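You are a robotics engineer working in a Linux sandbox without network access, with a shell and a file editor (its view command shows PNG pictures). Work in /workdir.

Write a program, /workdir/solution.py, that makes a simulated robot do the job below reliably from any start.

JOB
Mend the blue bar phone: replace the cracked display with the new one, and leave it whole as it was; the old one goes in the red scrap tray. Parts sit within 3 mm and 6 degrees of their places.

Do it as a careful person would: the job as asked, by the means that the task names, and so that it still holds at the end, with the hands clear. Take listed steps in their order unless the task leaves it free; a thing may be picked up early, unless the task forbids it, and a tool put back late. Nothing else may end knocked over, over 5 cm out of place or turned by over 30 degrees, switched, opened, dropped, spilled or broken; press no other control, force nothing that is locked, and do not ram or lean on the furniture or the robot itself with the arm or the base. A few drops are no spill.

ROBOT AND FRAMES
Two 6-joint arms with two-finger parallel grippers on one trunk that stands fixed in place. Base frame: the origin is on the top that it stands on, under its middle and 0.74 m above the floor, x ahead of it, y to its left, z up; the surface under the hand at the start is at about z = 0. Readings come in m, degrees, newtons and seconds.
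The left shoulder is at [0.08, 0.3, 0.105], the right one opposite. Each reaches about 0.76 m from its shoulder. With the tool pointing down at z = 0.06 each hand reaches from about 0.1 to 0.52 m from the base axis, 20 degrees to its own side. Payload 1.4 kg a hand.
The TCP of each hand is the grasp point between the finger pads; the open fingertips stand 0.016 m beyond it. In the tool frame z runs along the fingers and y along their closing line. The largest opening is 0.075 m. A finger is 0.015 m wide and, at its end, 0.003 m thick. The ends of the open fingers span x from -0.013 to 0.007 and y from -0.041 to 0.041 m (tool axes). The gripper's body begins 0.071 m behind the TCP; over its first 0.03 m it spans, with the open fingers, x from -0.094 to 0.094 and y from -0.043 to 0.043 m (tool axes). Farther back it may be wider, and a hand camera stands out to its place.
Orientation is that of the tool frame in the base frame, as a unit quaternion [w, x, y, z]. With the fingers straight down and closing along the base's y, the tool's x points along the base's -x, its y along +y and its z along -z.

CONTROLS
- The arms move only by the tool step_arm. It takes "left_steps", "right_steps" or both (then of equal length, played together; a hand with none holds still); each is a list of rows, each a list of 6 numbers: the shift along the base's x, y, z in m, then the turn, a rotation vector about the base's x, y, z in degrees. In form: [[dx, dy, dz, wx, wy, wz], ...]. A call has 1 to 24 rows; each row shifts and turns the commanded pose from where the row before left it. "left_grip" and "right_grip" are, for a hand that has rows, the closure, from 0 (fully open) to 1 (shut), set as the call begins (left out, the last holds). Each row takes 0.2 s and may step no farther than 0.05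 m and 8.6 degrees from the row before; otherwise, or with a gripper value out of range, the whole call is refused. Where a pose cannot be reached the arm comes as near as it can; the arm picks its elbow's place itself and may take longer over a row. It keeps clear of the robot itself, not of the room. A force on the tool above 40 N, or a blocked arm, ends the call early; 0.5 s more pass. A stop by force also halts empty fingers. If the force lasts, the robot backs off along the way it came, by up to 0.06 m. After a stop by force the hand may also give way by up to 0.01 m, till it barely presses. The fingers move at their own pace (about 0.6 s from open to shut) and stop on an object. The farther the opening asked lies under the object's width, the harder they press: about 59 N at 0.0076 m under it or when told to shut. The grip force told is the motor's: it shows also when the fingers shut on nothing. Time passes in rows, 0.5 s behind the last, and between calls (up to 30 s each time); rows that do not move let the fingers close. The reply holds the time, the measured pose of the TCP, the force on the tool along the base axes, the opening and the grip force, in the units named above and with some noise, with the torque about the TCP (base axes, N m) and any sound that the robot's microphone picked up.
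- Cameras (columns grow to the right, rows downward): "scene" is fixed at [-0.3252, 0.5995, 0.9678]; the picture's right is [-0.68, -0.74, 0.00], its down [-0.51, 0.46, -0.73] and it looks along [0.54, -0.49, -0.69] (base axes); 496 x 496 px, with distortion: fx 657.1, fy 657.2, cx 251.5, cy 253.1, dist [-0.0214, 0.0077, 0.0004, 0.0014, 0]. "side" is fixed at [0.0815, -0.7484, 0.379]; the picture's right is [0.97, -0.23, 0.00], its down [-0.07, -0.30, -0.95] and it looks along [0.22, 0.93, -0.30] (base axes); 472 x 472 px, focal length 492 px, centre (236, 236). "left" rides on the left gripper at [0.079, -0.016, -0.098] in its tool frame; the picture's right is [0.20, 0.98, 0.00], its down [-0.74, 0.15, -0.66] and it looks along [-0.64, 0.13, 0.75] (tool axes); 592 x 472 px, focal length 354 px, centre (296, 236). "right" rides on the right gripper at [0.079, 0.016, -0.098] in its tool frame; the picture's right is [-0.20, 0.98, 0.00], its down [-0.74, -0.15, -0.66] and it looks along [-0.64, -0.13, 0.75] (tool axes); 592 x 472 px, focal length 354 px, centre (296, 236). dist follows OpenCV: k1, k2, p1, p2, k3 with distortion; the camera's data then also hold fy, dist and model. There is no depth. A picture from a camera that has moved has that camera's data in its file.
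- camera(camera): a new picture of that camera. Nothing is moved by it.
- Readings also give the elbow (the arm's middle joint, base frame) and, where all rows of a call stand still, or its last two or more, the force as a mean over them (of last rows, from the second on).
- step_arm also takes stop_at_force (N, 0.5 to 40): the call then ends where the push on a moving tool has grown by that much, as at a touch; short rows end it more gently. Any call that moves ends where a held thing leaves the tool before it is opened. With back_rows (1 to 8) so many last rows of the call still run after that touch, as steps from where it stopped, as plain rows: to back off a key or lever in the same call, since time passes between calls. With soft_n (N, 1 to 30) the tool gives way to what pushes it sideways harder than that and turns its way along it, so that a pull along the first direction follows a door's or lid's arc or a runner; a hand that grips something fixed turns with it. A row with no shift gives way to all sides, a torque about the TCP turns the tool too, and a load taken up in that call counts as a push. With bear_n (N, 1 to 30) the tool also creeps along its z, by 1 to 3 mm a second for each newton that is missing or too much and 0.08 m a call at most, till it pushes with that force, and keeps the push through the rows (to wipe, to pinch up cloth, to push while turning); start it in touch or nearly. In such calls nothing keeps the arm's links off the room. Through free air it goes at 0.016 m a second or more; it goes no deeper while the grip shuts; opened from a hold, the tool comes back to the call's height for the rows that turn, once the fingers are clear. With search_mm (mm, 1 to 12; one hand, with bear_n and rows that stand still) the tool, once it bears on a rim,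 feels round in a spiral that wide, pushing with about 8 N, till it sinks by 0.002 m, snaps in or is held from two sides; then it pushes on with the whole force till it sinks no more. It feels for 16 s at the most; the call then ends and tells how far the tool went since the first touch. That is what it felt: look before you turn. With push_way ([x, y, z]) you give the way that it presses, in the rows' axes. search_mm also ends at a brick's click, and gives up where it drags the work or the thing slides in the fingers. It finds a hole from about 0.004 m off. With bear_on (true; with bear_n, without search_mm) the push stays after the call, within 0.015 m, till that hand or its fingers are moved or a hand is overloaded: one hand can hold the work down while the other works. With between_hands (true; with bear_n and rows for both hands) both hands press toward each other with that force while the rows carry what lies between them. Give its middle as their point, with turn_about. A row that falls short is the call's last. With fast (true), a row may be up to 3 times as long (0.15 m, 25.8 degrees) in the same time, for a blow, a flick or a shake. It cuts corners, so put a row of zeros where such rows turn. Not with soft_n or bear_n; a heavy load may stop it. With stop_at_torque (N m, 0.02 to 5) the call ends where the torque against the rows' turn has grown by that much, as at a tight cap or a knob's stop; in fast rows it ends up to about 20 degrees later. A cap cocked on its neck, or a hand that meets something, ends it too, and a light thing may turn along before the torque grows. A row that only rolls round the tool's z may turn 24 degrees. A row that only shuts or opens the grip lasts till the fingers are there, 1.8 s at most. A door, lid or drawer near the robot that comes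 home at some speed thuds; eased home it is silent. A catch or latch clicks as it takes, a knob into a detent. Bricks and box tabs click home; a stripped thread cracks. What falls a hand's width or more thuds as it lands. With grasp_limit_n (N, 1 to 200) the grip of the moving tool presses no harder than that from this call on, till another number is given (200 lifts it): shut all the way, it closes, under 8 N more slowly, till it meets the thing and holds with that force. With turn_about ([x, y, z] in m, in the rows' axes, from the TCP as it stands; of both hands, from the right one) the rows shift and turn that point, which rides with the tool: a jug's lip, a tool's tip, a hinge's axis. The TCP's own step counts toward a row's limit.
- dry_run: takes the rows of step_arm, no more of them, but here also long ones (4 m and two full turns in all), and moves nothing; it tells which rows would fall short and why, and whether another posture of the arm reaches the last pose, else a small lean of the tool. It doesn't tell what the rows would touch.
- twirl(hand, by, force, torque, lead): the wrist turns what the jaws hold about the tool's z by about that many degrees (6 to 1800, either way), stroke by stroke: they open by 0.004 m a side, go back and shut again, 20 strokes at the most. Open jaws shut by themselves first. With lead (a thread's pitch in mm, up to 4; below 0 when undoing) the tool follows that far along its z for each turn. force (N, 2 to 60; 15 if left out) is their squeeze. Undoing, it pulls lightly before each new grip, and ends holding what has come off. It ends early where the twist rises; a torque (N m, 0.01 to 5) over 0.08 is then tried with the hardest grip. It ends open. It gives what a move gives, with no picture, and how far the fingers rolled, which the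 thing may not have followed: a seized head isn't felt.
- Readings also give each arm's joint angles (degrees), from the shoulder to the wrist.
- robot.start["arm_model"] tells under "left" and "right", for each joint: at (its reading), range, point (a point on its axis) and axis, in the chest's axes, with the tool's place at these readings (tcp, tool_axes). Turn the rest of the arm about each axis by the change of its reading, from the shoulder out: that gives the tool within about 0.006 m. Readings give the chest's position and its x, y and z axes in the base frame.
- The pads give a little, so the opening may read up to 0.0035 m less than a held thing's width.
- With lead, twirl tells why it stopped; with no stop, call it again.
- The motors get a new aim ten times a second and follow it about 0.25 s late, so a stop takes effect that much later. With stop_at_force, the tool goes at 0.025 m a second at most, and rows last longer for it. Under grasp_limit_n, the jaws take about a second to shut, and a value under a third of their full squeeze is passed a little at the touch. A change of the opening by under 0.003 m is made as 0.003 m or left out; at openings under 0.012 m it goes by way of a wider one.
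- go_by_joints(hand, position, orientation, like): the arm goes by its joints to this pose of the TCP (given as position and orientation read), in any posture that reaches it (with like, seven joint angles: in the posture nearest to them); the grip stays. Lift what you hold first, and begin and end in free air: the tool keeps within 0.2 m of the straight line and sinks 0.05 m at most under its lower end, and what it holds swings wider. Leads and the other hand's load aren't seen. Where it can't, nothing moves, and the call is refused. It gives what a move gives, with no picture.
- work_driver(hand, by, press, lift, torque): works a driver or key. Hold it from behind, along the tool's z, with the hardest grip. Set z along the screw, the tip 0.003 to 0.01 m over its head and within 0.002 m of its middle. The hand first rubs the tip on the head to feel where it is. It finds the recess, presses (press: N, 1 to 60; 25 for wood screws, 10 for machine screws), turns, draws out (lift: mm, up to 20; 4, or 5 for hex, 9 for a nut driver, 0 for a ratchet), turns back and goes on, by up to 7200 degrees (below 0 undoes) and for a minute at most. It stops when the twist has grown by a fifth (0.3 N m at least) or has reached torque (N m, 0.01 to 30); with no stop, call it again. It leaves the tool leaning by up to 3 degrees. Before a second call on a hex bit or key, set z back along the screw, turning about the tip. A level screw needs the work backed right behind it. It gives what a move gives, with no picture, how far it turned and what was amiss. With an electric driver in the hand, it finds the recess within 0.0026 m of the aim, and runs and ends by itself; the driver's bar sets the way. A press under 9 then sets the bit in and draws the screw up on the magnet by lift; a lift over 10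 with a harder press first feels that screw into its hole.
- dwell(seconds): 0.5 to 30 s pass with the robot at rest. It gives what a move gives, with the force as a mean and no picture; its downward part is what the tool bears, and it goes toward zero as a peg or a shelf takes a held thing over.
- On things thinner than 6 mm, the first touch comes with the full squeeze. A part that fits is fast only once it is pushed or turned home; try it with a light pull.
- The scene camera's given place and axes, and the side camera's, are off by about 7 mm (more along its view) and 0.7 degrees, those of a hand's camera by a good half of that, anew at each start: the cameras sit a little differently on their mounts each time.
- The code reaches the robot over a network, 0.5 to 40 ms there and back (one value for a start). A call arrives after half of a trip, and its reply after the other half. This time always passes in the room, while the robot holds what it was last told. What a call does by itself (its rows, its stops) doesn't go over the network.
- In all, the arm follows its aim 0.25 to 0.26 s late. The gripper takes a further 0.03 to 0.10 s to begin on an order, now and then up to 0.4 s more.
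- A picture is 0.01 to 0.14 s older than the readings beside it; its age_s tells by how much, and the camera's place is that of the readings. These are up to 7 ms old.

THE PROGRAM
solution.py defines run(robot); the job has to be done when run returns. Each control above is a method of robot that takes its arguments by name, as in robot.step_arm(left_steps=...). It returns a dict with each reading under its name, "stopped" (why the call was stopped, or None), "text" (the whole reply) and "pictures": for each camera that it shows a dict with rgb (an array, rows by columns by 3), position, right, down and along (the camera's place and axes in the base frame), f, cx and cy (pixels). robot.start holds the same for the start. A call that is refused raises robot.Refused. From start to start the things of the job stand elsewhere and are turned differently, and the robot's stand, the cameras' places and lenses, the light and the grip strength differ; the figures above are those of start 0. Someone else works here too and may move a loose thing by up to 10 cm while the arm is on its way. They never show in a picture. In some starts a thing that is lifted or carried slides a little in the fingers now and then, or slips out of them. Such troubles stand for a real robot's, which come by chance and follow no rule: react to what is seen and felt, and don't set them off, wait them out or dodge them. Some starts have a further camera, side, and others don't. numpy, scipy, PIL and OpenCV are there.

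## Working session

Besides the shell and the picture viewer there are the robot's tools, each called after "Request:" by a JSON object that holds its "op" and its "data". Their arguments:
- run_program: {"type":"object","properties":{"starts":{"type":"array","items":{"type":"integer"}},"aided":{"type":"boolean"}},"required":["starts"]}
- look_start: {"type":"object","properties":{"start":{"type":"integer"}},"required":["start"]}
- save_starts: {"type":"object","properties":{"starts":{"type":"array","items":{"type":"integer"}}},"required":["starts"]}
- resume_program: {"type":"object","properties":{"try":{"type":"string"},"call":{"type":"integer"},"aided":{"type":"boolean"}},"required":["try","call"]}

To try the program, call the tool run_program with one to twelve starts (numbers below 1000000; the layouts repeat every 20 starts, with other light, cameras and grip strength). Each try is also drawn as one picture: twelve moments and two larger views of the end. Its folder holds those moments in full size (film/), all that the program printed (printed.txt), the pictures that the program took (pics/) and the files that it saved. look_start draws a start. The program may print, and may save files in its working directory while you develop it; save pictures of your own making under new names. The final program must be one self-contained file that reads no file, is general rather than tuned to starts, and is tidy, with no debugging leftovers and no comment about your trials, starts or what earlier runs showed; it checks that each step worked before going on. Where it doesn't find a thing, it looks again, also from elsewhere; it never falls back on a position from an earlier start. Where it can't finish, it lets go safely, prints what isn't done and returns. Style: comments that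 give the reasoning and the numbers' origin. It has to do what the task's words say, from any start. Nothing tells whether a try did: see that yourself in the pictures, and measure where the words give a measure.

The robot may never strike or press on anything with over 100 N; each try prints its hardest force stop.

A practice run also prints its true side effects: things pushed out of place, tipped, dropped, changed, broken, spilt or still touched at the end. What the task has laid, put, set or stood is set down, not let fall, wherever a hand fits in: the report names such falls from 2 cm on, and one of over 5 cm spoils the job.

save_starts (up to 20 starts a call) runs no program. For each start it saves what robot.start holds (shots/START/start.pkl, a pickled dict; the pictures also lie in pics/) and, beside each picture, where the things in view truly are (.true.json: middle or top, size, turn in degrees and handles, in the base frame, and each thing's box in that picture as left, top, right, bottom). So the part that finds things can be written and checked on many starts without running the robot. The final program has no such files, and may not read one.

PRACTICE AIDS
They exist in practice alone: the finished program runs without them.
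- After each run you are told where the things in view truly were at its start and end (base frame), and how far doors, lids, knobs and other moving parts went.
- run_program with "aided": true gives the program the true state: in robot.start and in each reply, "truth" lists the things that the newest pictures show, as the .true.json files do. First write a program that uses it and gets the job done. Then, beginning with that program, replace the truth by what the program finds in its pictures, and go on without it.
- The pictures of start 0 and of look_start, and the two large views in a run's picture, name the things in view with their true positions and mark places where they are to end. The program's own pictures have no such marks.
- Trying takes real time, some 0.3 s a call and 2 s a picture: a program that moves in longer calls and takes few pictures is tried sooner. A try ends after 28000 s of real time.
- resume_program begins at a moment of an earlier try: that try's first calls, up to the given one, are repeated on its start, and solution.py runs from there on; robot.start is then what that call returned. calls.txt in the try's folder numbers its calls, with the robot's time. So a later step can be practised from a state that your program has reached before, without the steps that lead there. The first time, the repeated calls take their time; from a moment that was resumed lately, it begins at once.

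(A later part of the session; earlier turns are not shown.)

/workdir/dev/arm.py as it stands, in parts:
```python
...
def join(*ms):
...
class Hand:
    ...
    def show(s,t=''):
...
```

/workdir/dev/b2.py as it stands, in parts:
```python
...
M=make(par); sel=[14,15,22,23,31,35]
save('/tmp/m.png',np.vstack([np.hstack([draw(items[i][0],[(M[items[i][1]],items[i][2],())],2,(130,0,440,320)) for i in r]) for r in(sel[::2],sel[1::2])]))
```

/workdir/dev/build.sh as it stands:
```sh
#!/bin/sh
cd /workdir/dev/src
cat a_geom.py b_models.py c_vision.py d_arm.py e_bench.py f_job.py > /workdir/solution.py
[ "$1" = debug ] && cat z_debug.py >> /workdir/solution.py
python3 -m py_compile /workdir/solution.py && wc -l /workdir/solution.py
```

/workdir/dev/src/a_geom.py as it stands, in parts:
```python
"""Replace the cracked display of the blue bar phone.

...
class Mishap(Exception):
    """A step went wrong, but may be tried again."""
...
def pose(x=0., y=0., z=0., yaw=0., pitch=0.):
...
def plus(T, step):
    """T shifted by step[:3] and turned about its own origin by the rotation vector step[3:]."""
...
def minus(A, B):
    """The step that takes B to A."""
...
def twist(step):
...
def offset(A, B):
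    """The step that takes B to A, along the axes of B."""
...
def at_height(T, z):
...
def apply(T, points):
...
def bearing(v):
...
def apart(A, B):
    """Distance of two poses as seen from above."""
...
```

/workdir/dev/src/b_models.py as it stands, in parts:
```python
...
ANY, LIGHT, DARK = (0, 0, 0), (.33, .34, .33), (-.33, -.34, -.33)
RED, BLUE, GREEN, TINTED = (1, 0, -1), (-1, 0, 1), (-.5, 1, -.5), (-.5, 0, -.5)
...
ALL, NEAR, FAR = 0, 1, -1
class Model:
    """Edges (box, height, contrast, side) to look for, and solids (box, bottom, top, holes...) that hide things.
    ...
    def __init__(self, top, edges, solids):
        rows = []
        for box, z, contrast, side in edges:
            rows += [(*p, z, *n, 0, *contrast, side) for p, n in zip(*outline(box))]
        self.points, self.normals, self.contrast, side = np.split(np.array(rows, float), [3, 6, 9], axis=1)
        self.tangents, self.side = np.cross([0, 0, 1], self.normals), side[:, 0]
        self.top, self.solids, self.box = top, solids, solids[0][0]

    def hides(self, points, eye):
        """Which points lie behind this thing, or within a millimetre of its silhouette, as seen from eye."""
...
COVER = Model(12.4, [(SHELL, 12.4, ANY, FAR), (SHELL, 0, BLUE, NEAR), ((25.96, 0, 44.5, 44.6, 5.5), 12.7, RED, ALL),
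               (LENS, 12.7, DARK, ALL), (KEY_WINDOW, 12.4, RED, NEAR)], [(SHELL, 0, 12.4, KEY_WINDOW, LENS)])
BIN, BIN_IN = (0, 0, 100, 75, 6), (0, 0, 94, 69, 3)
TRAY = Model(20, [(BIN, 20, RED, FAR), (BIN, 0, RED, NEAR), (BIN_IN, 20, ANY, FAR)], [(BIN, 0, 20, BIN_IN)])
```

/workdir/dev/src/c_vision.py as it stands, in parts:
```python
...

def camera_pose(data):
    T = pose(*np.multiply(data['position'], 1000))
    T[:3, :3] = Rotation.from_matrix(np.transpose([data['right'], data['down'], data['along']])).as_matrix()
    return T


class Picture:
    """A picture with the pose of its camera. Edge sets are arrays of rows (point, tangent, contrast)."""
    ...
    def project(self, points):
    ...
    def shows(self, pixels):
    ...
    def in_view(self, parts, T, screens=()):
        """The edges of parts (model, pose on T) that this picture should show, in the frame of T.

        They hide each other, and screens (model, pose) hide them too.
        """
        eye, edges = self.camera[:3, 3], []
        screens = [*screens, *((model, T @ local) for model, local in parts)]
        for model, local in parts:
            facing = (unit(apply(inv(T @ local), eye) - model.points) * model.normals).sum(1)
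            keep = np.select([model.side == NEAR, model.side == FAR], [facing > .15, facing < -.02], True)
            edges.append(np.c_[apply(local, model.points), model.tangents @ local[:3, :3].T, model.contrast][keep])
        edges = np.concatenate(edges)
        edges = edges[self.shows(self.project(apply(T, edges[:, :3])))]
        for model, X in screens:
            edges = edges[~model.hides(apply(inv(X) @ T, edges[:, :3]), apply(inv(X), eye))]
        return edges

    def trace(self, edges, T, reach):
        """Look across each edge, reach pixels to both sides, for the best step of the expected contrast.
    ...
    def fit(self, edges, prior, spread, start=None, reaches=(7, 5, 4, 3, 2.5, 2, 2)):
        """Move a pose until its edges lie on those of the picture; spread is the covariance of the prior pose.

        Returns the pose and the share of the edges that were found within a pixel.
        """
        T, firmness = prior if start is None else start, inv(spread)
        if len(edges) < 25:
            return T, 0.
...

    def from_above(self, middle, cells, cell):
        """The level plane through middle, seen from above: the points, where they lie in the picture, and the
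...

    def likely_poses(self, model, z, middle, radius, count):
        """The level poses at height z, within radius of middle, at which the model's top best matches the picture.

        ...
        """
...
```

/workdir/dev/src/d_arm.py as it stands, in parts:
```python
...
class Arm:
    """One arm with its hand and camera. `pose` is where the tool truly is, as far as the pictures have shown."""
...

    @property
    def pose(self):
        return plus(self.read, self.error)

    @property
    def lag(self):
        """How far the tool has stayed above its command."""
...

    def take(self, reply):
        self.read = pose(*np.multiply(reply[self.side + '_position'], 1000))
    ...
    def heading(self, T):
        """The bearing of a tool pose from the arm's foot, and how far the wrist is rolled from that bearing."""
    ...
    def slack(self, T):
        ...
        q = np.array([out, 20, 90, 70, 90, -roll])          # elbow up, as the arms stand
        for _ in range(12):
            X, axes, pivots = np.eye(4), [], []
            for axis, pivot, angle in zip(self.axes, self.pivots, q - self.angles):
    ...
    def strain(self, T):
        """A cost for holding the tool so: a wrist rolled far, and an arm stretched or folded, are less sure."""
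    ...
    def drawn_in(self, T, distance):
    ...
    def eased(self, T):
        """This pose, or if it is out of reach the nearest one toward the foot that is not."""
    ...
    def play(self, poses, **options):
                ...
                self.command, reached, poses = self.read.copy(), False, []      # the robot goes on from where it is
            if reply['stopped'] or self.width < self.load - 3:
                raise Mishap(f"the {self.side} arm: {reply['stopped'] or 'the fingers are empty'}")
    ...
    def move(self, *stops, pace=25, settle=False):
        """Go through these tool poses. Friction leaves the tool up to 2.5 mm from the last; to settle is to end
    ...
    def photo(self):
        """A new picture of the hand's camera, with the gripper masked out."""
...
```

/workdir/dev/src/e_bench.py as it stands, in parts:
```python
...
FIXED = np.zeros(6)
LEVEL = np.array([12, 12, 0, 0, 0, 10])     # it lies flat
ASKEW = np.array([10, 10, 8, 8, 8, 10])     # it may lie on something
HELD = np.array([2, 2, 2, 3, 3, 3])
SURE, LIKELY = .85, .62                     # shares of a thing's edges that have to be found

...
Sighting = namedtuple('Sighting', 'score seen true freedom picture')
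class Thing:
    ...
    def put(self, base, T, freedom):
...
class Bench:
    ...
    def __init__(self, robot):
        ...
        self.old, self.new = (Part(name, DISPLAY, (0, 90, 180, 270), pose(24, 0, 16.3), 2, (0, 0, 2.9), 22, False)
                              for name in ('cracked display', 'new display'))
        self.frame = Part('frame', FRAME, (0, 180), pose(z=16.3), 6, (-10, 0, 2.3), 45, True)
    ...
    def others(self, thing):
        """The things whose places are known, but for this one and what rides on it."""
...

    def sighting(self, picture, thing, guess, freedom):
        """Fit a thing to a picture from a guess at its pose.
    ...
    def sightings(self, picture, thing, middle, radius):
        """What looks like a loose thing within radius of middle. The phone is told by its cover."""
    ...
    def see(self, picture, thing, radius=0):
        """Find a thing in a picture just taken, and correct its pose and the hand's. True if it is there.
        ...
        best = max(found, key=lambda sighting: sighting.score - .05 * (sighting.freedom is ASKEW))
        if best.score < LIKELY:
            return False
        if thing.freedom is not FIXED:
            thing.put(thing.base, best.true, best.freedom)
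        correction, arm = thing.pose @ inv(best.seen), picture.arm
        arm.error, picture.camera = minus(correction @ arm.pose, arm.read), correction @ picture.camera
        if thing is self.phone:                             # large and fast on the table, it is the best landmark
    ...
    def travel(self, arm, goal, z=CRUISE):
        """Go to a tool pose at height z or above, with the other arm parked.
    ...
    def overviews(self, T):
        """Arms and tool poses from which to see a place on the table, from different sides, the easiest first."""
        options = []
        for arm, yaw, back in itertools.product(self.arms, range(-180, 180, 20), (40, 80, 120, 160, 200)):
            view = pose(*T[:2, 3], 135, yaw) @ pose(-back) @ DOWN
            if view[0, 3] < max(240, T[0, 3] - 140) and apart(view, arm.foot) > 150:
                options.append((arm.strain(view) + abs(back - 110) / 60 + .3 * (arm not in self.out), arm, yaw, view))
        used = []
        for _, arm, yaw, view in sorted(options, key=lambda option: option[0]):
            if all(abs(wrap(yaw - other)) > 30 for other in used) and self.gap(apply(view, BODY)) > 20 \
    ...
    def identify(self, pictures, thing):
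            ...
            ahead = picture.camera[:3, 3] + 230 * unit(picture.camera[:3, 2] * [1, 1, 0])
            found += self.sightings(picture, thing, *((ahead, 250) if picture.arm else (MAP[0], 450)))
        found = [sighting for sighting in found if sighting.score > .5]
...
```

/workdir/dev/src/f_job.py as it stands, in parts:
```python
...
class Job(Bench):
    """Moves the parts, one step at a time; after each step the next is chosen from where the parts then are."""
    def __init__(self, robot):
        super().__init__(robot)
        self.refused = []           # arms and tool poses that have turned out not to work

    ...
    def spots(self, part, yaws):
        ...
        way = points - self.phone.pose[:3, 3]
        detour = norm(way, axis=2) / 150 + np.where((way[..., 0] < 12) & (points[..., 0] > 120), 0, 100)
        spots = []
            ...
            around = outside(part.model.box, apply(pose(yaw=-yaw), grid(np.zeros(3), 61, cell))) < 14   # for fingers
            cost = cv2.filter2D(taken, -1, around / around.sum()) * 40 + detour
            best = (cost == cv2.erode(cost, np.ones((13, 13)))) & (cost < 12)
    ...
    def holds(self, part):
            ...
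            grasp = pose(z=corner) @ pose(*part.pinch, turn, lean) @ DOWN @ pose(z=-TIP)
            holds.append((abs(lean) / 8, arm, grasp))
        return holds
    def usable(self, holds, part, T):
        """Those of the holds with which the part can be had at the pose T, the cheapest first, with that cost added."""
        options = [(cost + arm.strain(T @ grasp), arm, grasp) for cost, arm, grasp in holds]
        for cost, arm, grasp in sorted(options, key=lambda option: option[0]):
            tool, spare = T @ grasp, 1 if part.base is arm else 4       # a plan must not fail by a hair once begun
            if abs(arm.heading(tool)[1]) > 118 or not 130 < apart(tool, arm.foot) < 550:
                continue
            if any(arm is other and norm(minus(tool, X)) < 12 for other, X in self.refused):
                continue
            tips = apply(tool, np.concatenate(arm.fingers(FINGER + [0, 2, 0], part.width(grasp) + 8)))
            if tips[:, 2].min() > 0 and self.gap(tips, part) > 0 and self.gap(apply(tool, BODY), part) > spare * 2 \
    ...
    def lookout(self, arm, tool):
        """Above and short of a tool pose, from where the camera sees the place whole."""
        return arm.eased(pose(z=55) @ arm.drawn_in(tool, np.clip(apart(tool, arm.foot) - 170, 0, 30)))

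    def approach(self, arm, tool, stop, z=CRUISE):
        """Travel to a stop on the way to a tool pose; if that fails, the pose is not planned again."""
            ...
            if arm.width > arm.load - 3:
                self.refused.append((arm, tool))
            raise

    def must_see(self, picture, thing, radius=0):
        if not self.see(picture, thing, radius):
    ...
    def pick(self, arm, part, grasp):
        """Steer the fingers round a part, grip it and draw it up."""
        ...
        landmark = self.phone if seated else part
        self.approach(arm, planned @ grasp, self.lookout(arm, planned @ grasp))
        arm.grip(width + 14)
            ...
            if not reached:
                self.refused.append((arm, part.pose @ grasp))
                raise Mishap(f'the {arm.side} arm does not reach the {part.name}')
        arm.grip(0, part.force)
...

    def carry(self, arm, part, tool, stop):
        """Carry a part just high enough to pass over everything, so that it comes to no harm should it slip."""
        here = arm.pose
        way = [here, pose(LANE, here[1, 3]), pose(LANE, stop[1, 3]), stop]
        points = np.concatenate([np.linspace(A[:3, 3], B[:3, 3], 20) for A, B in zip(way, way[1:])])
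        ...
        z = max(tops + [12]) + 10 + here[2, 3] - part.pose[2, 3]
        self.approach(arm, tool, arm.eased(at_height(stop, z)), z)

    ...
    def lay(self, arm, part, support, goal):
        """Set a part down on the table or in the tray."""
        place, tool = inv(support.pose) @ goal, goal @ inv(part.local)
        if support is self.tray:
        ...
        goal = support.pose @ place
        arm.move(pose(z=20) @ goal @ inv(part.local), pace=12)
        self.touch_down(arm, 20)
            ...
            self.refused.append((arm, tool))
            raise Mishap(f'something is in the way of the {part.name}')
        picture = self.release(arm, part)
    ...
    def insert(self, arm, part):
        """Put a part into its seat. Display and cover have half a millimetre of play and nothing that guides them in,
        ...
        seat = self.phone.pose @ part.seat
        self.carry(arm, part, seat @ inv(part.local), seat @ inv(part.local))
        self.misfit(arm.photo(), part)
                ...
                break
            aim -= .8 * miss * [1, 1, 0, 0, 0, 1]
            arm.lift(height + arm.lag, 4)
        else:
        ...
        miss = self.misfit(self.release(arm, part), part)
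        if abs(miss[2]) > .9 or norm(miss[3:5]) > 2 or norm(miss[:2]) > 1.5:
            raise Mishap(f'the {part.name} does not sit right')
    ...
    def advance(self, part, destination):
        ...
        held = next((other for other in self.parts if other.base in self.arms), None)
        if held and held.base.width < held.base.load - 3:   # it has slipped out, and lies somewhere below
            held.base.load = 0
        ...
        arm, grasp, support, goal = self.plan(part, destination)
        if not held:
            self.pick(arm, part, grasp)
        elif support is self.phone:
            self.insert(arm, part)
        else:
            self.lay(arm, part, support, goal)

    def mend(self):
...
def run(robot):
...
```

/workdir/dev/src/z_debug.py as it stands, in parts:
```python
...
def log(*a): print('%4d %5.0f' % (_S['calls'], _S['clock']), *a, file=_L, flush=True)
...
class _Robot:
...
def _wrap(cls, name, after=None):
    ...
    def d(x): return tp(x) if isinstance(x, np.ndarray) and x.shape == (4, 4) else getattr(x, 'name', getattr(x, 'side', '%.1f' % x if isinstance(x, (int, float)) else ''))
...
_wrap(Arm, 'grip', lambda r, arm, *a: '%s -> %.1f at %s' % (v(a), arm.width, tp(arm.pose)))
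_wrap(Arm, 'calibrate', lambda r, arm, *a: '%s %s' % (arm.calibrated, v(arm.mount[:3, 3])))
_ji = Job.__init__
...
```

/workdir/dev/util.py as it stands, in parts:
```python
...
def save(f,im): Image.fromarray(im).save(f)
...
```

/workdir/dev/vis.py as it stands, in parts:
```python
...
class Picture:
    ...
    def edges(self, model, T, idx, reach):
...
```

```bash
cd /workdir/dev; cat > lib.py <<'E'
import pickle,glob,sys,os,time
from PIL import Image
for f in('a_geom','b_models','c_vision','d_arm','e_bench','f_job'): exec(open(f'/workdir/dev/src/{f}.py').read())
np.set_printoptions(suppress=True,linewidth=200,precision=1)
I=np.eye(4)
class FR:
    start=pickle.load(open('/workdir/shots/0/start.pkl','rb'))
    def camera(s,camera): return dict(pictures={camera:s.pic})
def load(run):
    D={}
    with open(glob.glob(f'/workdir/runs/{run}/pics.pkl')[0],'rb') as f:
        while True:
            try: d=pickle.load(f)
            except EOFError: return D
            D[d['n']]=d
def restore(d):
    """job and picture as they were when picture d was taken"""
    r=FR(); r.pic=dict(d['pic'],rgb=cv2.imdecode(d['pic']['rgb'],1)); j=Job(r)
    B={t.name:t for t in j.things+[j.table]}; B.update({a.side:a for a in j.arms})
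    if d['side']!='scene':
        a=B[d['side']]; a.read,a.error,a.mount,a.width=d['read'],d['error'],d['mount'],d['width']; p=a.photo()
    else: p=Picture(r.pic,camera_pose(r.pic))
    for t in j.things:
        T,b,f,lost=d['state'][t.name]
        if b: t.put(B[b],T,next(F for F in(FIXED,LEVEL,ASKEW,HELD) if F[2]==0 and f[2]==0 and (F[0]==0)==(f[0]==0) or (F==f).all()))
        t.lost=lost
    return j,p,B
def edges_of(j,p,t,T):
    return p.in_view([(t.model,I)]+[(q.model,q.local) for q in j.parts if q.base is t],T,[(o.model,o.pose) for o in j.others(t)])
def draw(p,sets,s=3,box=None,pad=25):
    uvs=[p.project(apply(T,e[:,:3])) for e,T in sets]
    if box is None: A=np.concatenate(uvs); box=np.r_[np.maximum(A.min(0)-pad,0),A.max(0)+pad].astype(int)
    l,t,r,b=box
    im=cv2.resize(p.rgb[t:b,l:r].clip(0,255).astype(np.uint8),None,fx=s,fy=s,interpolation=cv2.INTER_CUBIC)
    for (e,T),uv in zip(sets,uvs):
        if not len(e): continue
        f,a,w=p.trace(e,T,2); m=((uv-f)*a).sum(1)
        for (u,v),ok in zip(uv,(w>0)&(abs(m)<1)): cv2.circle(im,(int((u-l+.5)*s),int((v-t+.5)*s)),1,(0,255,0) if ok else (255,0,255),-1)
    return im
def mont(ims,cols,f='/tmp/m.png',size=None,labels=None):
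    if size: ims=[cv2.resize(i,None,fx=size/max(i.shape),fy=size/max(i.shape),interpolation=cv2.INTER_AREA) for i in ims]
    h=max(i.shape[0] for i in ims); w=max(i.shape[1] for i in ims); M=np.zeros((h*((len(ims)+cols-1)//cols),w*cols,3),np.uint8)
    for k,i in enumerate(ims):
        M[k//cols*h:k//cols*h+i.shape[0],k%cols*w:k%cols*w+i.shape[1]]=i
        if labels: cv2.putText(M,str(labels[k]),(k%cols*w+3,k//cols*h+14),0,.5,(255,255,0))
    Image.fromarray(M).save(f)
def replay(d,name,radius=0):
    j,p,B=restore(d); t=B[name]; F=[]; sg=j.sighting
    j.sighting=lambda *a:(F.append(sg(*a)),F[-1])[1]
    cam=p.camera.copy(); ok=j.see(p,t,radius); b=max(F,key=lambda f:f.score)
    X=p.camera@inv(cam)@b.seen
    return j,p,t,X,ok,b.score
E
cat > show.py <<'E'
# show.py cols size run:n:thing[:radius] ...   (size 0: whole picture)
exec(open('/workdir/dev/lib.py').read())
ims=[];L=[];C={}; size=int(sys.argv[2])
for a in sys.argv[3:]:
    run,n,*rest=a.split(':'); run=run.replace('s','_start'); D=C.setdefault(run,None) or load(run); C[run]=D
    if not rest: ims.append(cv2.imdecode(D[int(n)]['pic']['rgb'],1)); L.append(a); continue
    name={'old':'cracked display','new':'new display'}.get(rest[0],rest[0])
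    j,p,t,X,ok,sc=replay(D[int(n)],name,int(rest[1]) if rest[1:] else 0); e=edges_of(j,p,t,X)
    ims.append(draw(p,[(e,X)],3) if size>0 else draw(p,[(e,X)],1,(0,0,592,472))); L.append('%s %.2f n%d'%(a,sc,len(e)))
mont(ims,int(sys.argv[1]),size=abs(size) or None,labels=L)
E
python3 show.py 2 0 017s0:41:tray:130 017s0:52:tray:130 017s0:35:frame 017s1:40:phone
```

```text
(no output)
```

View /tmp/m.png

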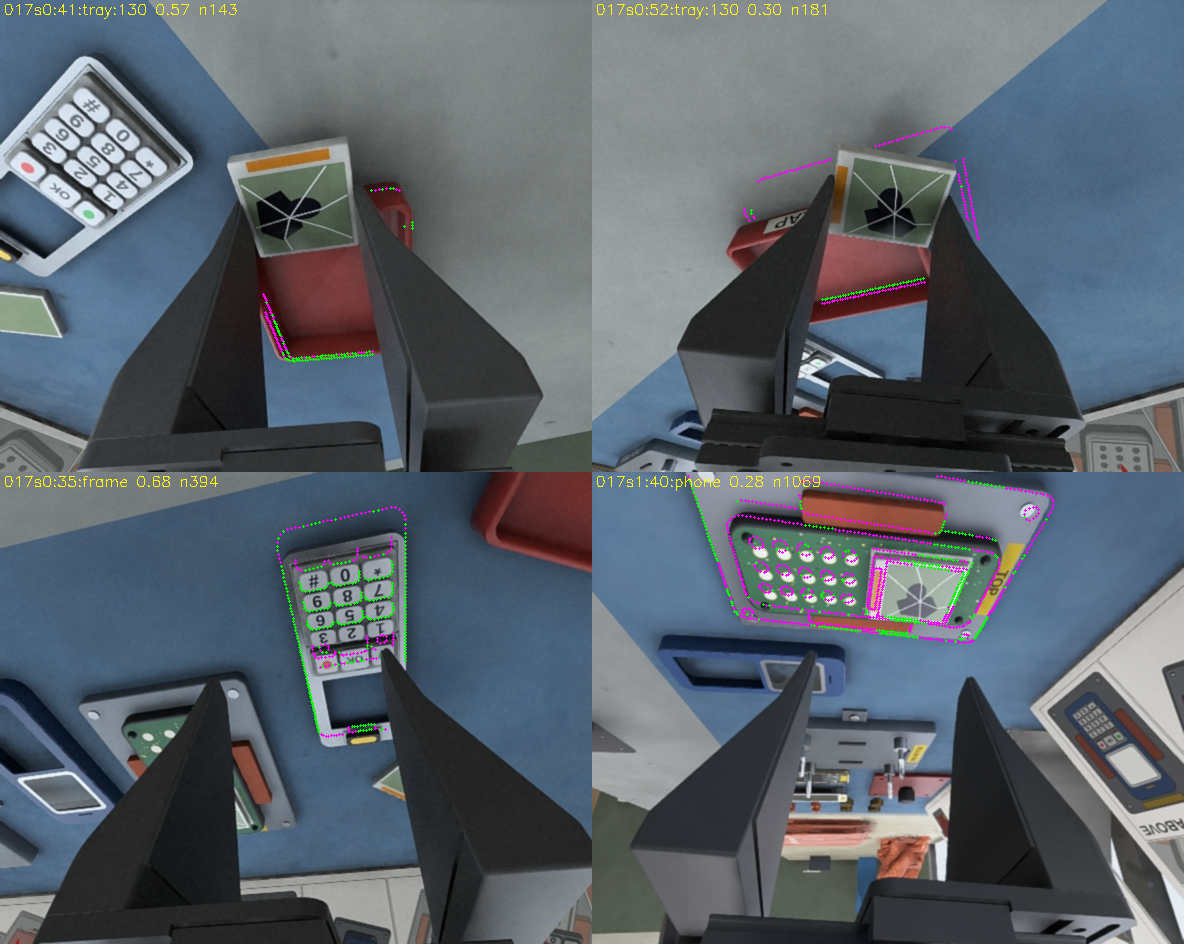

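```bash
cd /workdir/dev; cat > t6.py <<'E'
exec(open('/workdir/dev/lib.py').read())
D=load('017_start0')
for n,name in((35,'frame'),(119,'new display'),(120,'new display')):
    j,p,B=restore(D[n]); t=B[name]; T=t.pose
    if n==35: t.put(j.table,at_height(pose(*T[:3,3],bearing(T[:3,0])),0),LEVEL); T=t.pose
    R=[j.sighting(p,t,T@pose(x,y),LEVEL) for x in range(-18,19,6) for y in range(-18,19,6)]
    for r in sorted(R,key=lambda r:-r.score)[:4]: print(n,'%.2f'%r.score,offset(r.seen,T))
    for r in j.sightings(p,t,T[:3,3],30)[:2]: print('  tmpl %.2f'%r.score,offset(r.seen,T))
E
python3 t6.py; grep "see tray" ../runs/017_start0/log.txt | cut -c1-60; python3 show.py 3 400 017s0:119:new 017s0:121:new 017s0:18:tray:45 017s0:65:tray:45 017s0:74:tray:140 017s1:18:tray:45
```

```text
35 0.65 [11.5 -2.2  2.   0.9 -0.7 -0.3]
35 0.44 [ 8.3 -0.9 -4.2 -1.1 -0.7 -1.9]
35 0.42 [ 6.7 -4.7 -2.1  1.3  0.2  0.5]
35 0.40 [-5.3 -5.5 -0.7 -0.2 -0.8 -0.5]
  tmpl 0.99 [ 2.4 -2.1  1.6  0.7 -0.2 -0.3]
119 0.68 [ 0.2 -0.2  1.3  1.5 -3.5  1. ]
119 0.55 [ 5.5 -0.3  0.5 -0.5  2.3 -0.5]
119 0.39 [10.6 -0.3  0.7 -0.   0.8 -0.3]
119 0.37 [-5.1 -0.3  0.6 -1.2  0.3 -0.1]
  tmpl 1.00 [ 1.6 -0.3  0.7 -0.2  0.2 -0.1]
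120 0.66 [ 1.3  0.6 -1.2  0.4 -1.3  0.3]
120 0.46 [ 7.5  0.5 -1.7 -1.1  2.3 -0.6]
120 0.41 [-7.2  0.6 -1.  -1.1  2.4 -0.7]
120 0.36 [-9.4  0.8 -0.5  0.9  1.9 -0.7]
  tmpl 1.00 [ 2.8  0.5 -1.6 -1.6  3.4 -0.9]
  41    96    #18 see tray ok 0.84/0.39/2 (230 97 0.0 y-117 
 106   200    #41 see tray NO 0.57/0.49/5 (230 97 0.0 y-117 
 119   221    #44 see tray ok 0.82/0.52/5 (231 88 0.0 y-117 
 141   265    #52 see tray NO 0.30/0.26/5 (231 88 0.0 y-117 
 156   297    #55 see tray ok 0.82/0.81/5 (232 88 0.0 y63 t0
 175   335    #62 see tray NO 0.29/0.29/5 (232 88 0.0 y63 t0
 190   366    #65 see tray ok 0.90/0.31/5 (233 89 0.0 y64 t0
 207   401    #71 see tray NO 0.35/0.29/5 (233 89 0.0 y64 t0
 220   422    #74 see tray ok 0.77/0.34/5 (215 73 0.0 y-115 
 234   445    #80 see tray NO 0.51/0.42/5 (215 73 0.0 y-115 
 249   476    #83 see tray ok 0.90/0.39/5 (234 87 0.0 y64 t0
 266   511    #89 see tray NO 0.40/0.28/5 (234 87 0.0 y64 t0
 282   546    #92 see tray ok 0.88/0.88/5 (232 89 0.0 y-116 
 305   603    #99 see tray NO 0.60/0.52/5 (232 89 0.0 y-116 
 318   627    #102 see tray ok 0.81/0.40/5 (229 89 0.0 y-116
 330   648    #107 see tray NO 0.62/0.52/5 (229 89 0.0 y-116
 343   670    #110 see tray ok 0.84/0.32/5 (228 86 0.0 y-116
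 355   691    #115 see tray ok 0.72/0.49/5 (228 85 0.0 y-116
 357   693    #116 see tray ok 0.65/0.65/49 (215 67 0.0 y-11
 365   706    #117 see tray ok 0.75/0.62/49 (226 86 0.0 y-11
```

View /tmp/m.png

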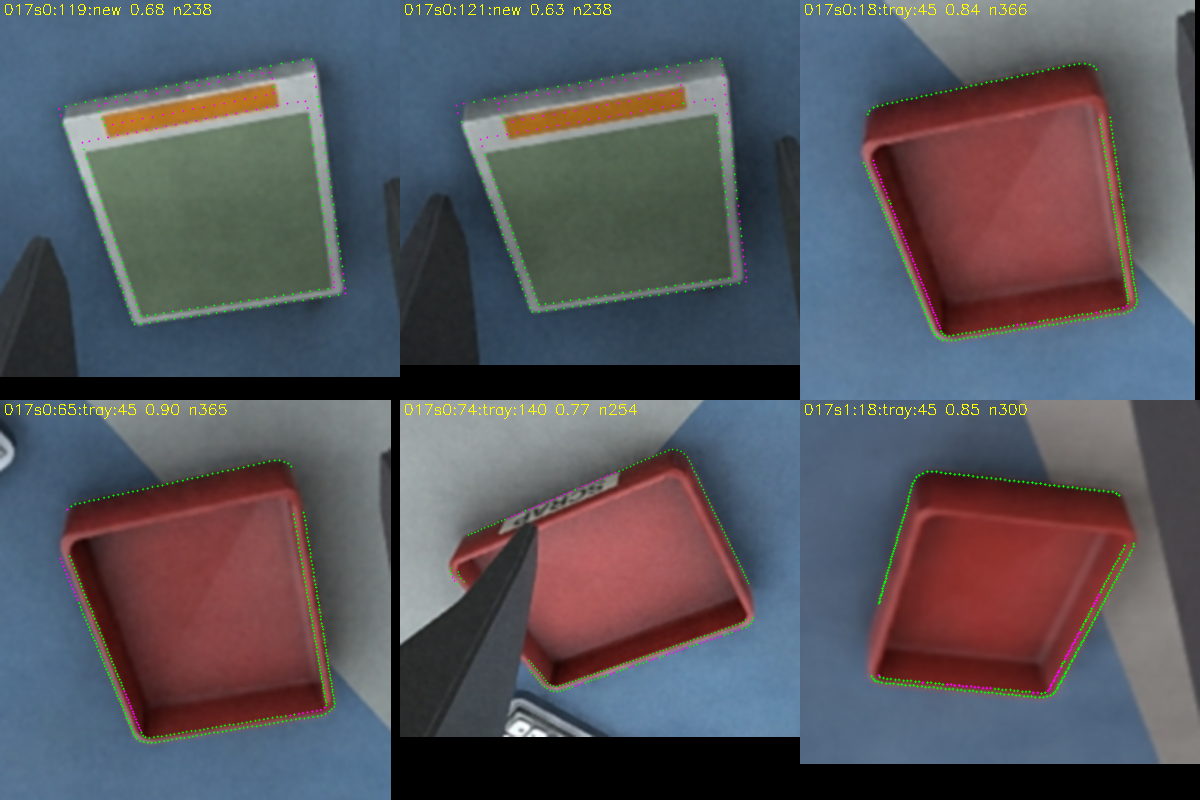

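```bash
cd /workdir/dev; python3 - <<'E'
p='src/c_vision.py'; s=open(p).read()
i=s.index('    def likely_poses')
s=s[:i]+'''    def likely_poses(self, edges, T, radius, span, count):
        """The poses, shifted level from T by up to radius and turned by up to span degrees, at which the edges best
        match the picture: their directions are correlated with those in the view from above, at each turn."""
        if len(edges) < FEW:
            return []
        cell, half = 1.5, norm(edges[:, :2], axis=1).max()
        middle = np.r_[T[:2, 3], np.median(apply(T, edges[:, :3])[:, 2])]
        cells = fft.next_fast_len(int(2 * (radius + half) / cell))
        points, pixels, (dx, dy) = self.from_above(middle, cells, cell)
        # Doubling the angle makes both senses of an edge alike; dividing by the strength makes faint ones count.
        tensor = np.dstack([(dx * dy).mean(2) * 2, (dx * dx - dy * dy).mean(2), (dx * dx + dy * dy).mean(2)])
        tensor = cv2.GaussianBlur(tensor, (0, 0), 1)
        field = -(tensor[..., 1] + 1j * tensor[..., 0]) / (tensor[..., 2] + .03 ** 2) * self.shows(pixels)
        spectrum, eye = fft.fft2(field.astype(np.complex64)), self.camera[:3, 3]
        best, turns = np.zeros((cells, cells), np.float32), np.zeros((cells, cells))
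        for yaw in np.linspace(-span, span, 1 + 2 * round(np.radians(span) * half / 4)):    # 4 mm at the corners
            X, template = plus(T, [0, 0, 0, 0, 0, yaw]), np.zeros((cells, cells), np.complex64)
            rays = apply(X, edges[:, :3]) - eye
            places = eye + rays * (middle[2] - eye[2]) / rays[:, 2:] - middle       # where they appear on the plane
            index = (places[:, :2] / cell).round().astype(int) % cells
            np.add.at(template, tuple(index.T), (edges[:, 3:6] @ X[:3, :3].T @ [1, 1j, 0]) ** 2)
            match = fft.ifft2(spectrum * fft.fft2(template).conj()).real / len(edges)
            turns[match > best] = yaw
            best = np.maximum(best, match)
        peaks = best == cv2.dilate(best, np.ones((15, 15) if radius > 60 else (3, 3)))
        best *= peaks & (norm(points - middle, axis=2) < radius)
        order = np.unravel_index(np.argsort(-best, axis=None)[:count], best.shape)
        return [plus(T, [*points[i, j] - middle, 0, 0, turns[i, j]]) for i, j in zip(*order) if best[i, j] > .1]


'''
s=s.replace("if len(edges) < 25:","if len(edges) < FEW:")
s=s.replace('''def camera_pose''','''FEW = 40                    # fewer edge points than this, 1.6 mm apart, could match anything


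def camera_pose''')
s=s.replace("edges.append(np.c_[apply(local, model.points), model.tangents @ local[:3, :3].T, model.contrast][keep])","edges.append(np.c_[apply(local, model.points), model.tangents @ local[:3, :3].T, model.contrast][keep])")
open(p,'w').write(s)
p='src/b_models.py'; s=open(p).read()
s=s.replace("TRAY = Model(20, [(BIN, 20, RED, FAR), (BIN, 0, RED, NEAR), (BIN_IN, 20, ANY, FAR)], [(BIN, 0, 20, BIN_IN)])","TRAY = Model(19.5, [(BIN, 19.5, RED, FAR), (BIN, 0, RED, NEAR)], [(BIN, 0, 20, BIN_IN)])")
s=s.replace('''        self.top, self.solids, self.box = top, solids, solids[0][0]
''','''        self.top, self.solids, self.box = top, solids, solids[0][0]
        self.face = np.c_[self.points, self.tangents][abs(self.points[:, 2] - top) < 2.5]   # alike from every side
''')
open(p,'w').write(s)
p='src/e_bench.py'; s=open(p).read()
i=s.index('    def sighting(self'); k=s.index('        if best.score < LIKELY')
s=s[:i]+'''    def edges(self, picture, thing, T):
        """The edges of a thing, and of the parts on it, that the picture should show if the thing is at T."""
        parts = [(thing.model, pose())] + [(part.model, part.local) for part in self.parts if part.base is thing]
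        return picture.in_view(parts, T, [(other.model, other.pose) for other in self.others(thing)])

    def sighting(self, picture, thing, guess, freedom):
        """Fit a thing to a picture from a guess at its pose.

        Where it is seen differs from the guess partly because the thing is elsewhere, and partly because the camera
        is. The difference is shared out between them by their covariances, as in a Kalman filter.
        """
        R, lever = guess[:3, :3].T, guess[:3, 3] - picture.camera[:3, 3]
        J = np.block([[R, R @ np.radians(np.cross(np.eye(3), lever)).T], [0 * R, R]])
        own = np.diag(freedom ** 2)
        spread = own + (freedom is not HELD) * (J * picture.doubt ** 2) @ J.T
        seen, score = picture.fit(self.edges(picture, thing, guess), guess, spread)
        if score > .4:                                      # other edges may be in view from where the fit has got to
            seen, score = picture.fit(self.edges(picture, thing, seen), guess, spread, seen, (3, 2, 2))
        step = offset(seen, guess)
        pull = np.linalg.solve(spread, step)
        return Sighting(score * (step @ pull < 40), seen, guess @ twist(own @ pull), freedom, picture)

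    def anywhere(self, picture, thing, middle, radius):
        """Sightings of what looks like a thing, turned any way, within radius of middle. The phone is told by its
        cover. What has fallen is sought at the heights of tray, holder and phone as well."""
        model, rise = (COVER, self.cover.seat[2, 3]) if thing is self.phone else (thing.model, 0)
        for z, freedom in [(0, LEVEL)] + [(z, ASKEW) for z in (5, 13, 21) if thing.freedom is ASKEW]:
            for T in picture.likely_poses(model.face, pose(*middle[:2], z + rise), radius, 180, 4):
                yield max((self.sighting(picture, thing, at_height(T, z) @ pose(yaw=turn), freedom)
                           for turn in thing.turns), key=lambda sighting: sighting.score)

    def nearby(self, picture, thing, radius):
        """Sightings of a thing: where it should be, then as far off as the hand may err or a held part slide."""
        T, freedom = thing.pose, thing.freedom
        yield self.sighting(picture, thing, T, freedom)
        heights = (0, -5, 5) if freedom is not HELD else (0, -3, 3)
        for guesses in zip(*(picture.likely_poses(self.edges(picture, thing, T), pose(z=z) @ T, 40, 12, 4)
                             for z in heights)):
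            for guess in guesses:
                yield self.sighting(picture, thing, guess, freedom)
        if radius:
            yield from self.anywhere(picture, thing, T[:3, 3], radius)

    def see(self, picture, thing, radius=0):
        """Find a thing in a picture just taken, and correct its pose and the hand's. True if it is there.

        With a radius it may also have been moved by that much.
        """
        found = []
        for sighting in self.nearby(picture, thing, radius):
            found.append(sighting)
            if sighting.score > SURE:
                break
        best = max(found, key=lambda sighting: sighting.score - .05 * (sighting.freedom is ASKEW))
'''+s[k:]
s=s.replace("found += self.sightings(picture, thing, *((ahead","found += self.anywhere(picture, thing, *((ahead")
s=s.replace('''        if thing.freedom is not FIXED:
            thing.put(thing.base, best.true, best.freedom)
''','''        if thing.freedom is not FIXED:
            level = at_height(best.true, thing.pose[2, 3] * (thing.freedom is LEVEL))
            thing.put(thing.base, level if best.freedom is LEVEL else best.true, best.freedom)
''')
open(p,'w').write(s)
E
cat > t7.py <<'E'
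# recovery rate of see() under perturbed hand errors
exec(open('/workdir/dev/lib.py').read())
rng=np.random.default_rng(0); C={}
for a in sys.argv[1:]:
    run,n,name=a.split(':'); run=run.replace('s','_start'); D=C[run]=C.get(run) or load(run); name={'old':'cracked display','new':'new display'}.get(name,name)
    j,p,t,X,ok,sc=replay(D[int(n)],name); ref=inv(p.camera)@X; e0=p.arm.error.copy(); T0=t.pose; out=[]; t0=time.time()
    for k in range(12):
        d=dict(D[int(n)],error=e0+rng.normal(size=6)*[6,6,5,2,2,3.5]); d['state']=dict(d['state']); 
        if t.freedom is HELD: a_=p.arm; d['state'][name]=(plus(a_.read,d['error'])@t.local@twist(rng.normal(size=6)*[3,1,2,1,4,1]),*d['state'][name][1:])
        else:
            if t is not j.phone: d['state'][name]=(T0,*d['state'][name][1:])
            for q in j.parts:
                if q.base is p.arm: d['state'][q.name]=(plus(d['read'],d['error'])@q.local,*d['state'][q.name][1:])
        j2,p2,t2,X2,ok2,sc2=replay(d,name); m=norm(offset(inv(p2.camera)@X2,ref))
        out.append('.' if m<1.5 and ok2 else '%s%.2f(%.0f)'%('BAD' if ok2 else 'no',sc2,m))
    print(a,'%.2f'%sc,' '.join(out),'%.1fs'%((time.time()-t0)/12))
E
python3 t7.py 017s0:16:phone 017s0:19:phone 017s0:27:phone 017s0:36:phone 017s0:132:phone 017s0:135:phone 017s0:140:phone 017s1:40:phone 017s0:119:new 017s0:130:frame 017s0:127:frame 017s0:26:cover 017s0:24:cover 017s0:33:frame 017s0:40:old 017s0:41:tray 017s0:52:tray 017s0:116:tray 017s0:18:tray
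python3 - <<'E'
exec(open('/workdir/dev/lib.py').read())
mont([cv2.cvtColor((np.load(f'/workdir/runs/017_start{s}/map.npy')[::-1,::-1]**.5*255).astype(np.uint8),cv2.COLOR_GRAY2RGB) for s in(0,1)],2,size=560)
E
```

```text
017s0:16:phone 0.86 . . . . . . . . . . . . 0.2s
017s0:19:phone 1.00 . . . . . . . . . . . . 0.2s
017s0:27:phone 0.99 . . . . . . . . . . . . 0.2s
017s0:36:phone 0.97 . . . . . . . . . . . . 0.2s
017s0:132:phone 0.87 . . BAD0.68(2) . . . . . . . . . 0.2s
017s0:135:phone 0.83 . . . . . . no0.61(0) . . . . . 0.5s
017s0:140:phone 0.92 . . . . . . . . . . . . 0.1s
017s1:40:phone 0.96 . . . . . . . . . . . . 0.2s
017s0:119:new 1.00 . . BAD0.68(4) . . . . . . . . . 0.1s
017s0:130:frame 0.99 . . no0.39(11) . . . . . . . . . 0.1s
017s0:127:frame 0.99 . . . . . . . . . . . . 0.1s
017s0:26:cover 0.99 . . . . . . . . . . . . 0.1s
017s0:24:cover 0.89 . . . . . . . . . no0.47(10) . . 0.2s
017s0:33:frame 0.97 . . . . . no0.59(4) no0.57(4) . . . . . 0.1s
017s0:40:old 0.98 . . . BAD0.92(4) . . BAD0.92(4) . . . . BAD0.69(7) 0.1s
017s0:41:tray 0.00 no0.00(14) no0.00(16) no0.58(3) no0.00(10) no0.00(17) no0.00(13) no0.40(9) no0.61(31) BAD0.64(18) no0.00(21) no0.00(26) no0.56(3) 0.1s
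017s0:52:tray 0.00 no0.00(12) no0.00(13) no0.00(8) no0.00(22) no0.00(14) no0.00(9) no0.00(8) no0.00(11) no0.00(8) no0.00(11) no0.00(8) no0.00(17) 0.0s
017s0:116:tray 1.00 . BAD0.88(6) BAD1.00(2) BAD0.98(4) . . . BAD0.94(4) BAD0.97(5) BAD0.98(6) BAD0.94(7) BAD0.91(7) 0.1s
017s0:18:tray 0.99 . . . . . . . BAD0.99(4) . . . BAD0.95(24) 0.1s
```

View /tmp/m.png

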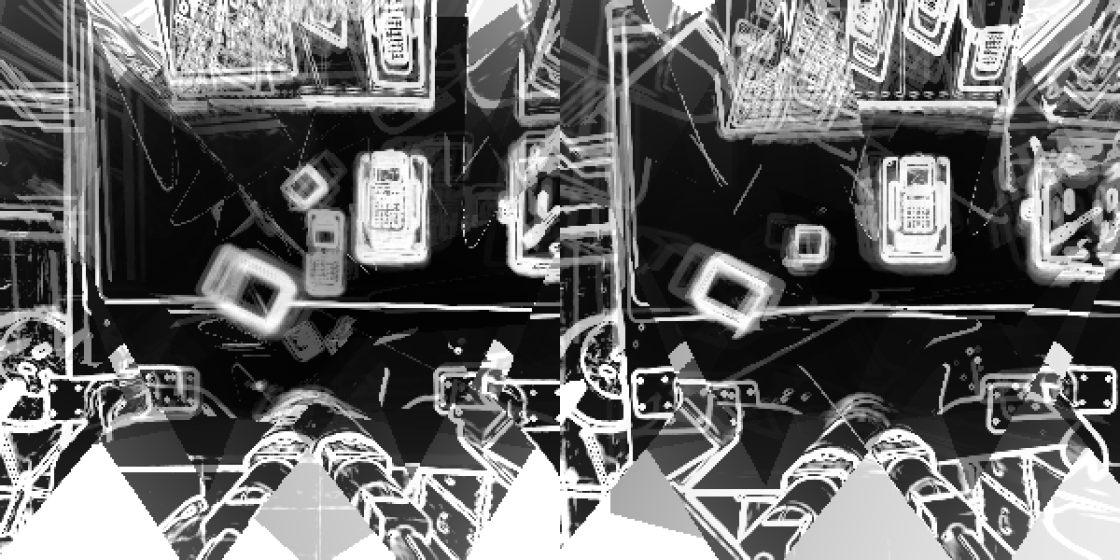

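```bash
cd /workdir/dev; cat > ed.py <<'E'
def sub(f,*pairs):
    p='/workdir/dev/src/'+f; s=open(p).read()
    for a,b in zip(pairs[::2],pairs[1::2]):
        assert s.count(a)==1,(s.count(a),a); s=s.replace(a,b)
    open(p,'w').write(s)
def span(f,a,b,new):
    p='/workdir/dev/src/'+f; s=open(p).read(); i=s.index(a); k=s.index(b,i) if b else len(s)
    open(p,'w').write(s[:i]+new+s[k:])
E
python3 - <<'E'
from ed import *
sub('e_bench.py',
"def sighting(self, picture, thing, guess, freedom):","def sighting(self, picture, thing, guess, freedom, start=None):",
"        seen, score = picture.fit(self.edges(picture, thing, guess), guess, spread)\n","        start = guess if start is None else start\n        seen, score = picture.fit(self.edges(picture, thing, start), guess, spread, start)\n",
"score * (step @ pull < 40)","score - max(0, step @ pull - 6) / 200",
"SURE, LIKELY = .85, .62 ","SURE, LIKELY = .95, .65 ")
span('e_bench.py','        found = []\n        for sighting in self.nearby','        if best.score < LIKELY','''        def best_of(sightings, best=None):
            merit = lambda sighting: sighting.score - .05 * (sighting.freedom is ASKEW)
            while not (best and best.score > SURE) and (sighting := next(sightings, None)):
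                best = max(best or sighting, sighting, key=merit)
            return best

        first = best_of(self.nearby(picture, thing, radius))
        # A fit can catch on an edge beside the right one; small kicks along and about each axis free it.
        kicks = np.kron([[1], [-1]], np.diag([2, 2, 3, 4, 4, 3]))
        best = best_of((self.sighting(picture, thing, first.true, first.freedom, first.seen @ twist(kick))
                        for kick in kicks), first)
''')
sub('f_job.py',
"* 40 + detour","* 30 + detour",
"detour = norm(way, axis=2) / 150 + np.where((way[..., 0] < 12) & (points[..., 0] > 120), 0, 100)",
"detour = norm(way, axis=2) / 150 + np.maximum(190 - points[..., 0], 0) / 40 + 100 * (way[..., 0] > 12)",
"holds.append((abs(lean) / 8, arm, grasp))","holds.append(((lean / 10) ** 2, arm, grasp))",
"        self.refused = []           # arms and tool poses that have turned out not to work","        self.setbacks = []          # arms and tool poses at which something has gone wrong",
'''        options = [(cost + arm.strain(T @ grasp), arm, grasp) for cost, arm, grasp in holds]
''','''        options = []
        for cost, arm, grasp in holds:
            tool = T @ grasp
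            if abs(arm.heading(tool)[1]) < 118 and 130 < apart(tool, arm.foot) < 550:
                setbacks = sum(arm is other and norm(minus(tool, X)) < 15 for other, X in self.setbacks)
                options.append((cost + arm.strain(tool) + 2 * setbacks, arm, grasp))
''',
'''            if abs(arm.heading(tool)[1]) > 118 or not 130 < apart(tool, arm.foot) < 550:
                continue
            if any(arm is other and norm(minus(tool, X)) < 12 for other, X in self.refused):
                continue
''','',
"return arm.eased(pose(z=55) @ arm.drawn_in(tool, np.clip(apart(tool, arm.foot) - 170, 0, 30)))","return arm.eased(arm.drawn_in(tool, np.clip(apart(tool, arm.foot) - 170, 0, 30)) @ pose(z=-55))",
"self.approach(arm, planned @ grasp, self.lookout(arm, planned @ grasp))","self.travel(arm, self.lookout(arm, planned @ grasp))",
"                self.refused.append((arm, part.pose @ grasp))\n","",
"            self.refused.append((arm, tool))\n            raise Mishap(f'something","            raise Mishap(f'something",
"def carry(self, arm, part, tool, stop):","def carry(self, arm, part, goal):",
"        here = arm.pose\n        way","        here, stop = arm.pose, goal @ inv(part.local)\n        way",
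"self.approach(arm, tool, arm.eased(at_height(stop, z)), z)","self.travel(arm, arm.eased(at_height(stop, z)), z)",
"self.carry(arm, part, seat @ inv(part.local), seat @ inv(part.local))","self.carry(arm, part, seat)",
"if abs(miss[2]) > .9 or norm(miss[3:5]) > 2 or norm(miss[:2]) > 1.5:","if abs(miss[2]) > (1.8 if part.snaps else 1) or norm(miss[3:5]) > 2 or norm(miss[:2]) > 1.5:",
'''        if not held:
            self.pick(arm, part, grasp)
        elif support is self.phone:
            self.insert(arm, part)
        else:
            self.lay(arm, part, support, goal)
''','''        tool = (goal if held else part.pose) @ grasp
        try:
            if not held:
                self.pick(arm, part, grasp)
            elif support is self.phone:
                self.insert(arm, part)
            else:
                self.lay(arm, part, support, goal)
        except Mishap:
            if not arm.emptied:                             # a slip is chance; anything else may happen again
                self.setbacks.append((arm, tool))
            raise
''',
"if held and held.base.width < held.base.load - 3:   #","if held and held.base.emptied:                      #",
"            aim -= .8 * miss * [1, 1, 0, 0, 0, 1]\n","            aim -= miss * [1, 1, 0, 0, 0, 1] * max(.8 / (1 + peck / 2), .3)\n",
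"        for _ in range(12):\n            arm.move(seat @ twist(aim) @ pose(z=height)","        for peck in range(12):\n            feel = pose(y=(-1) ** peck * .1 * max(0, peck - 3))     # in case the pictures mislead by a little\n            arm.move(seat @ twist(aim) @ feel @ pose(z=height)",
"aim -= miss * [1, 1, 0, 0, 0, 1]","aim -= (miss - offset(feel, pose())) * [1, 1, 0, 0, 0, 1]")
span('f_job.py','    def approach(','    def must_see','')
span('f_job.py','        place, tool = inv(support.pose)','        arm.move(pose(z=20)','''        place = inv(support.pose) @ goal
        self.carry(arm, part, goal)
        picture = arm.photo()
        self.must_see(picture, part)
        if support is self.tray:
            self.must_see(picture, support, 130)
            if apart(support.pose @ place, goal) > 25 or abs(minus(support.pose @ place, goal)[5]) > 15:
                raise Mishap('the tray has moved')
            goal = support.pose @ place
''')
sub('d_arm.py',"if reply['stopped'] or self.width < self.load - 3:","if reply['stopped'] or self.emptied:",
'''    def take(self''','''    @property
    def emptied(self):
        """Whether the fingers have lost what they held."""
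        return self.width < self.load - 3

    def take(self''')
sub('z_debug.py',"_wrap(Arm, 'calibrate'","""_mv = Arm.move
def _move(s, *a, **k):
    r = _mv(s, *a, **k)
    if k.get('settle'): log('   settled', v(minus(s.read, s.command)))
    return r
Arm.move = _move
_wrap(Arm, 'calibrate'""")
E
python3 t7.py 017s0:132:phone 017s0:135:phone 017s0:119:new 017s0:130:frame 017s0:24:cover 017s0:33:frame 017s0:40:old 017s0:116:tray 017s0:18:tray; ./build.sh debug
```

```text
017s0:132:phone 0.89 . . . . . . . . . . . . 0.8s
017s0:135:phone 0.83 no0.58(1) . . . . no0.60(0) . no0.64(0) . . . . 1.0s
017s0:119:new 1.00 . . . . . . . . . . . . 0.1s
017s0:130:frame 0.99 . . . . . . . . . . . no0.42(24) 0.2s
017s0:24:cover 0.89 . . . . . . . . . . . no0.49(17) 0.7s
017s0:33:frame 0.97 . . . no0.37(28) . . . no0.52(8) . . . . 0.2s
017s0:40:old 0.98 . . . . . . . . . . . . 0.1s
017s0:116:tray 1.00 . BAD1.00(8) BAD0.95(6) BAD0.77(14) . BAD0.96(9) BAD0.89(14) BAD1.00(9) BAD0.98(8) BAD0.97(12) BAD0.79(11) BAD1.00(2) 0.1s
017s0:18:tray 0.99 . . . . . . . . . . . . 0.0s
1151 /workdir/solution.py
```

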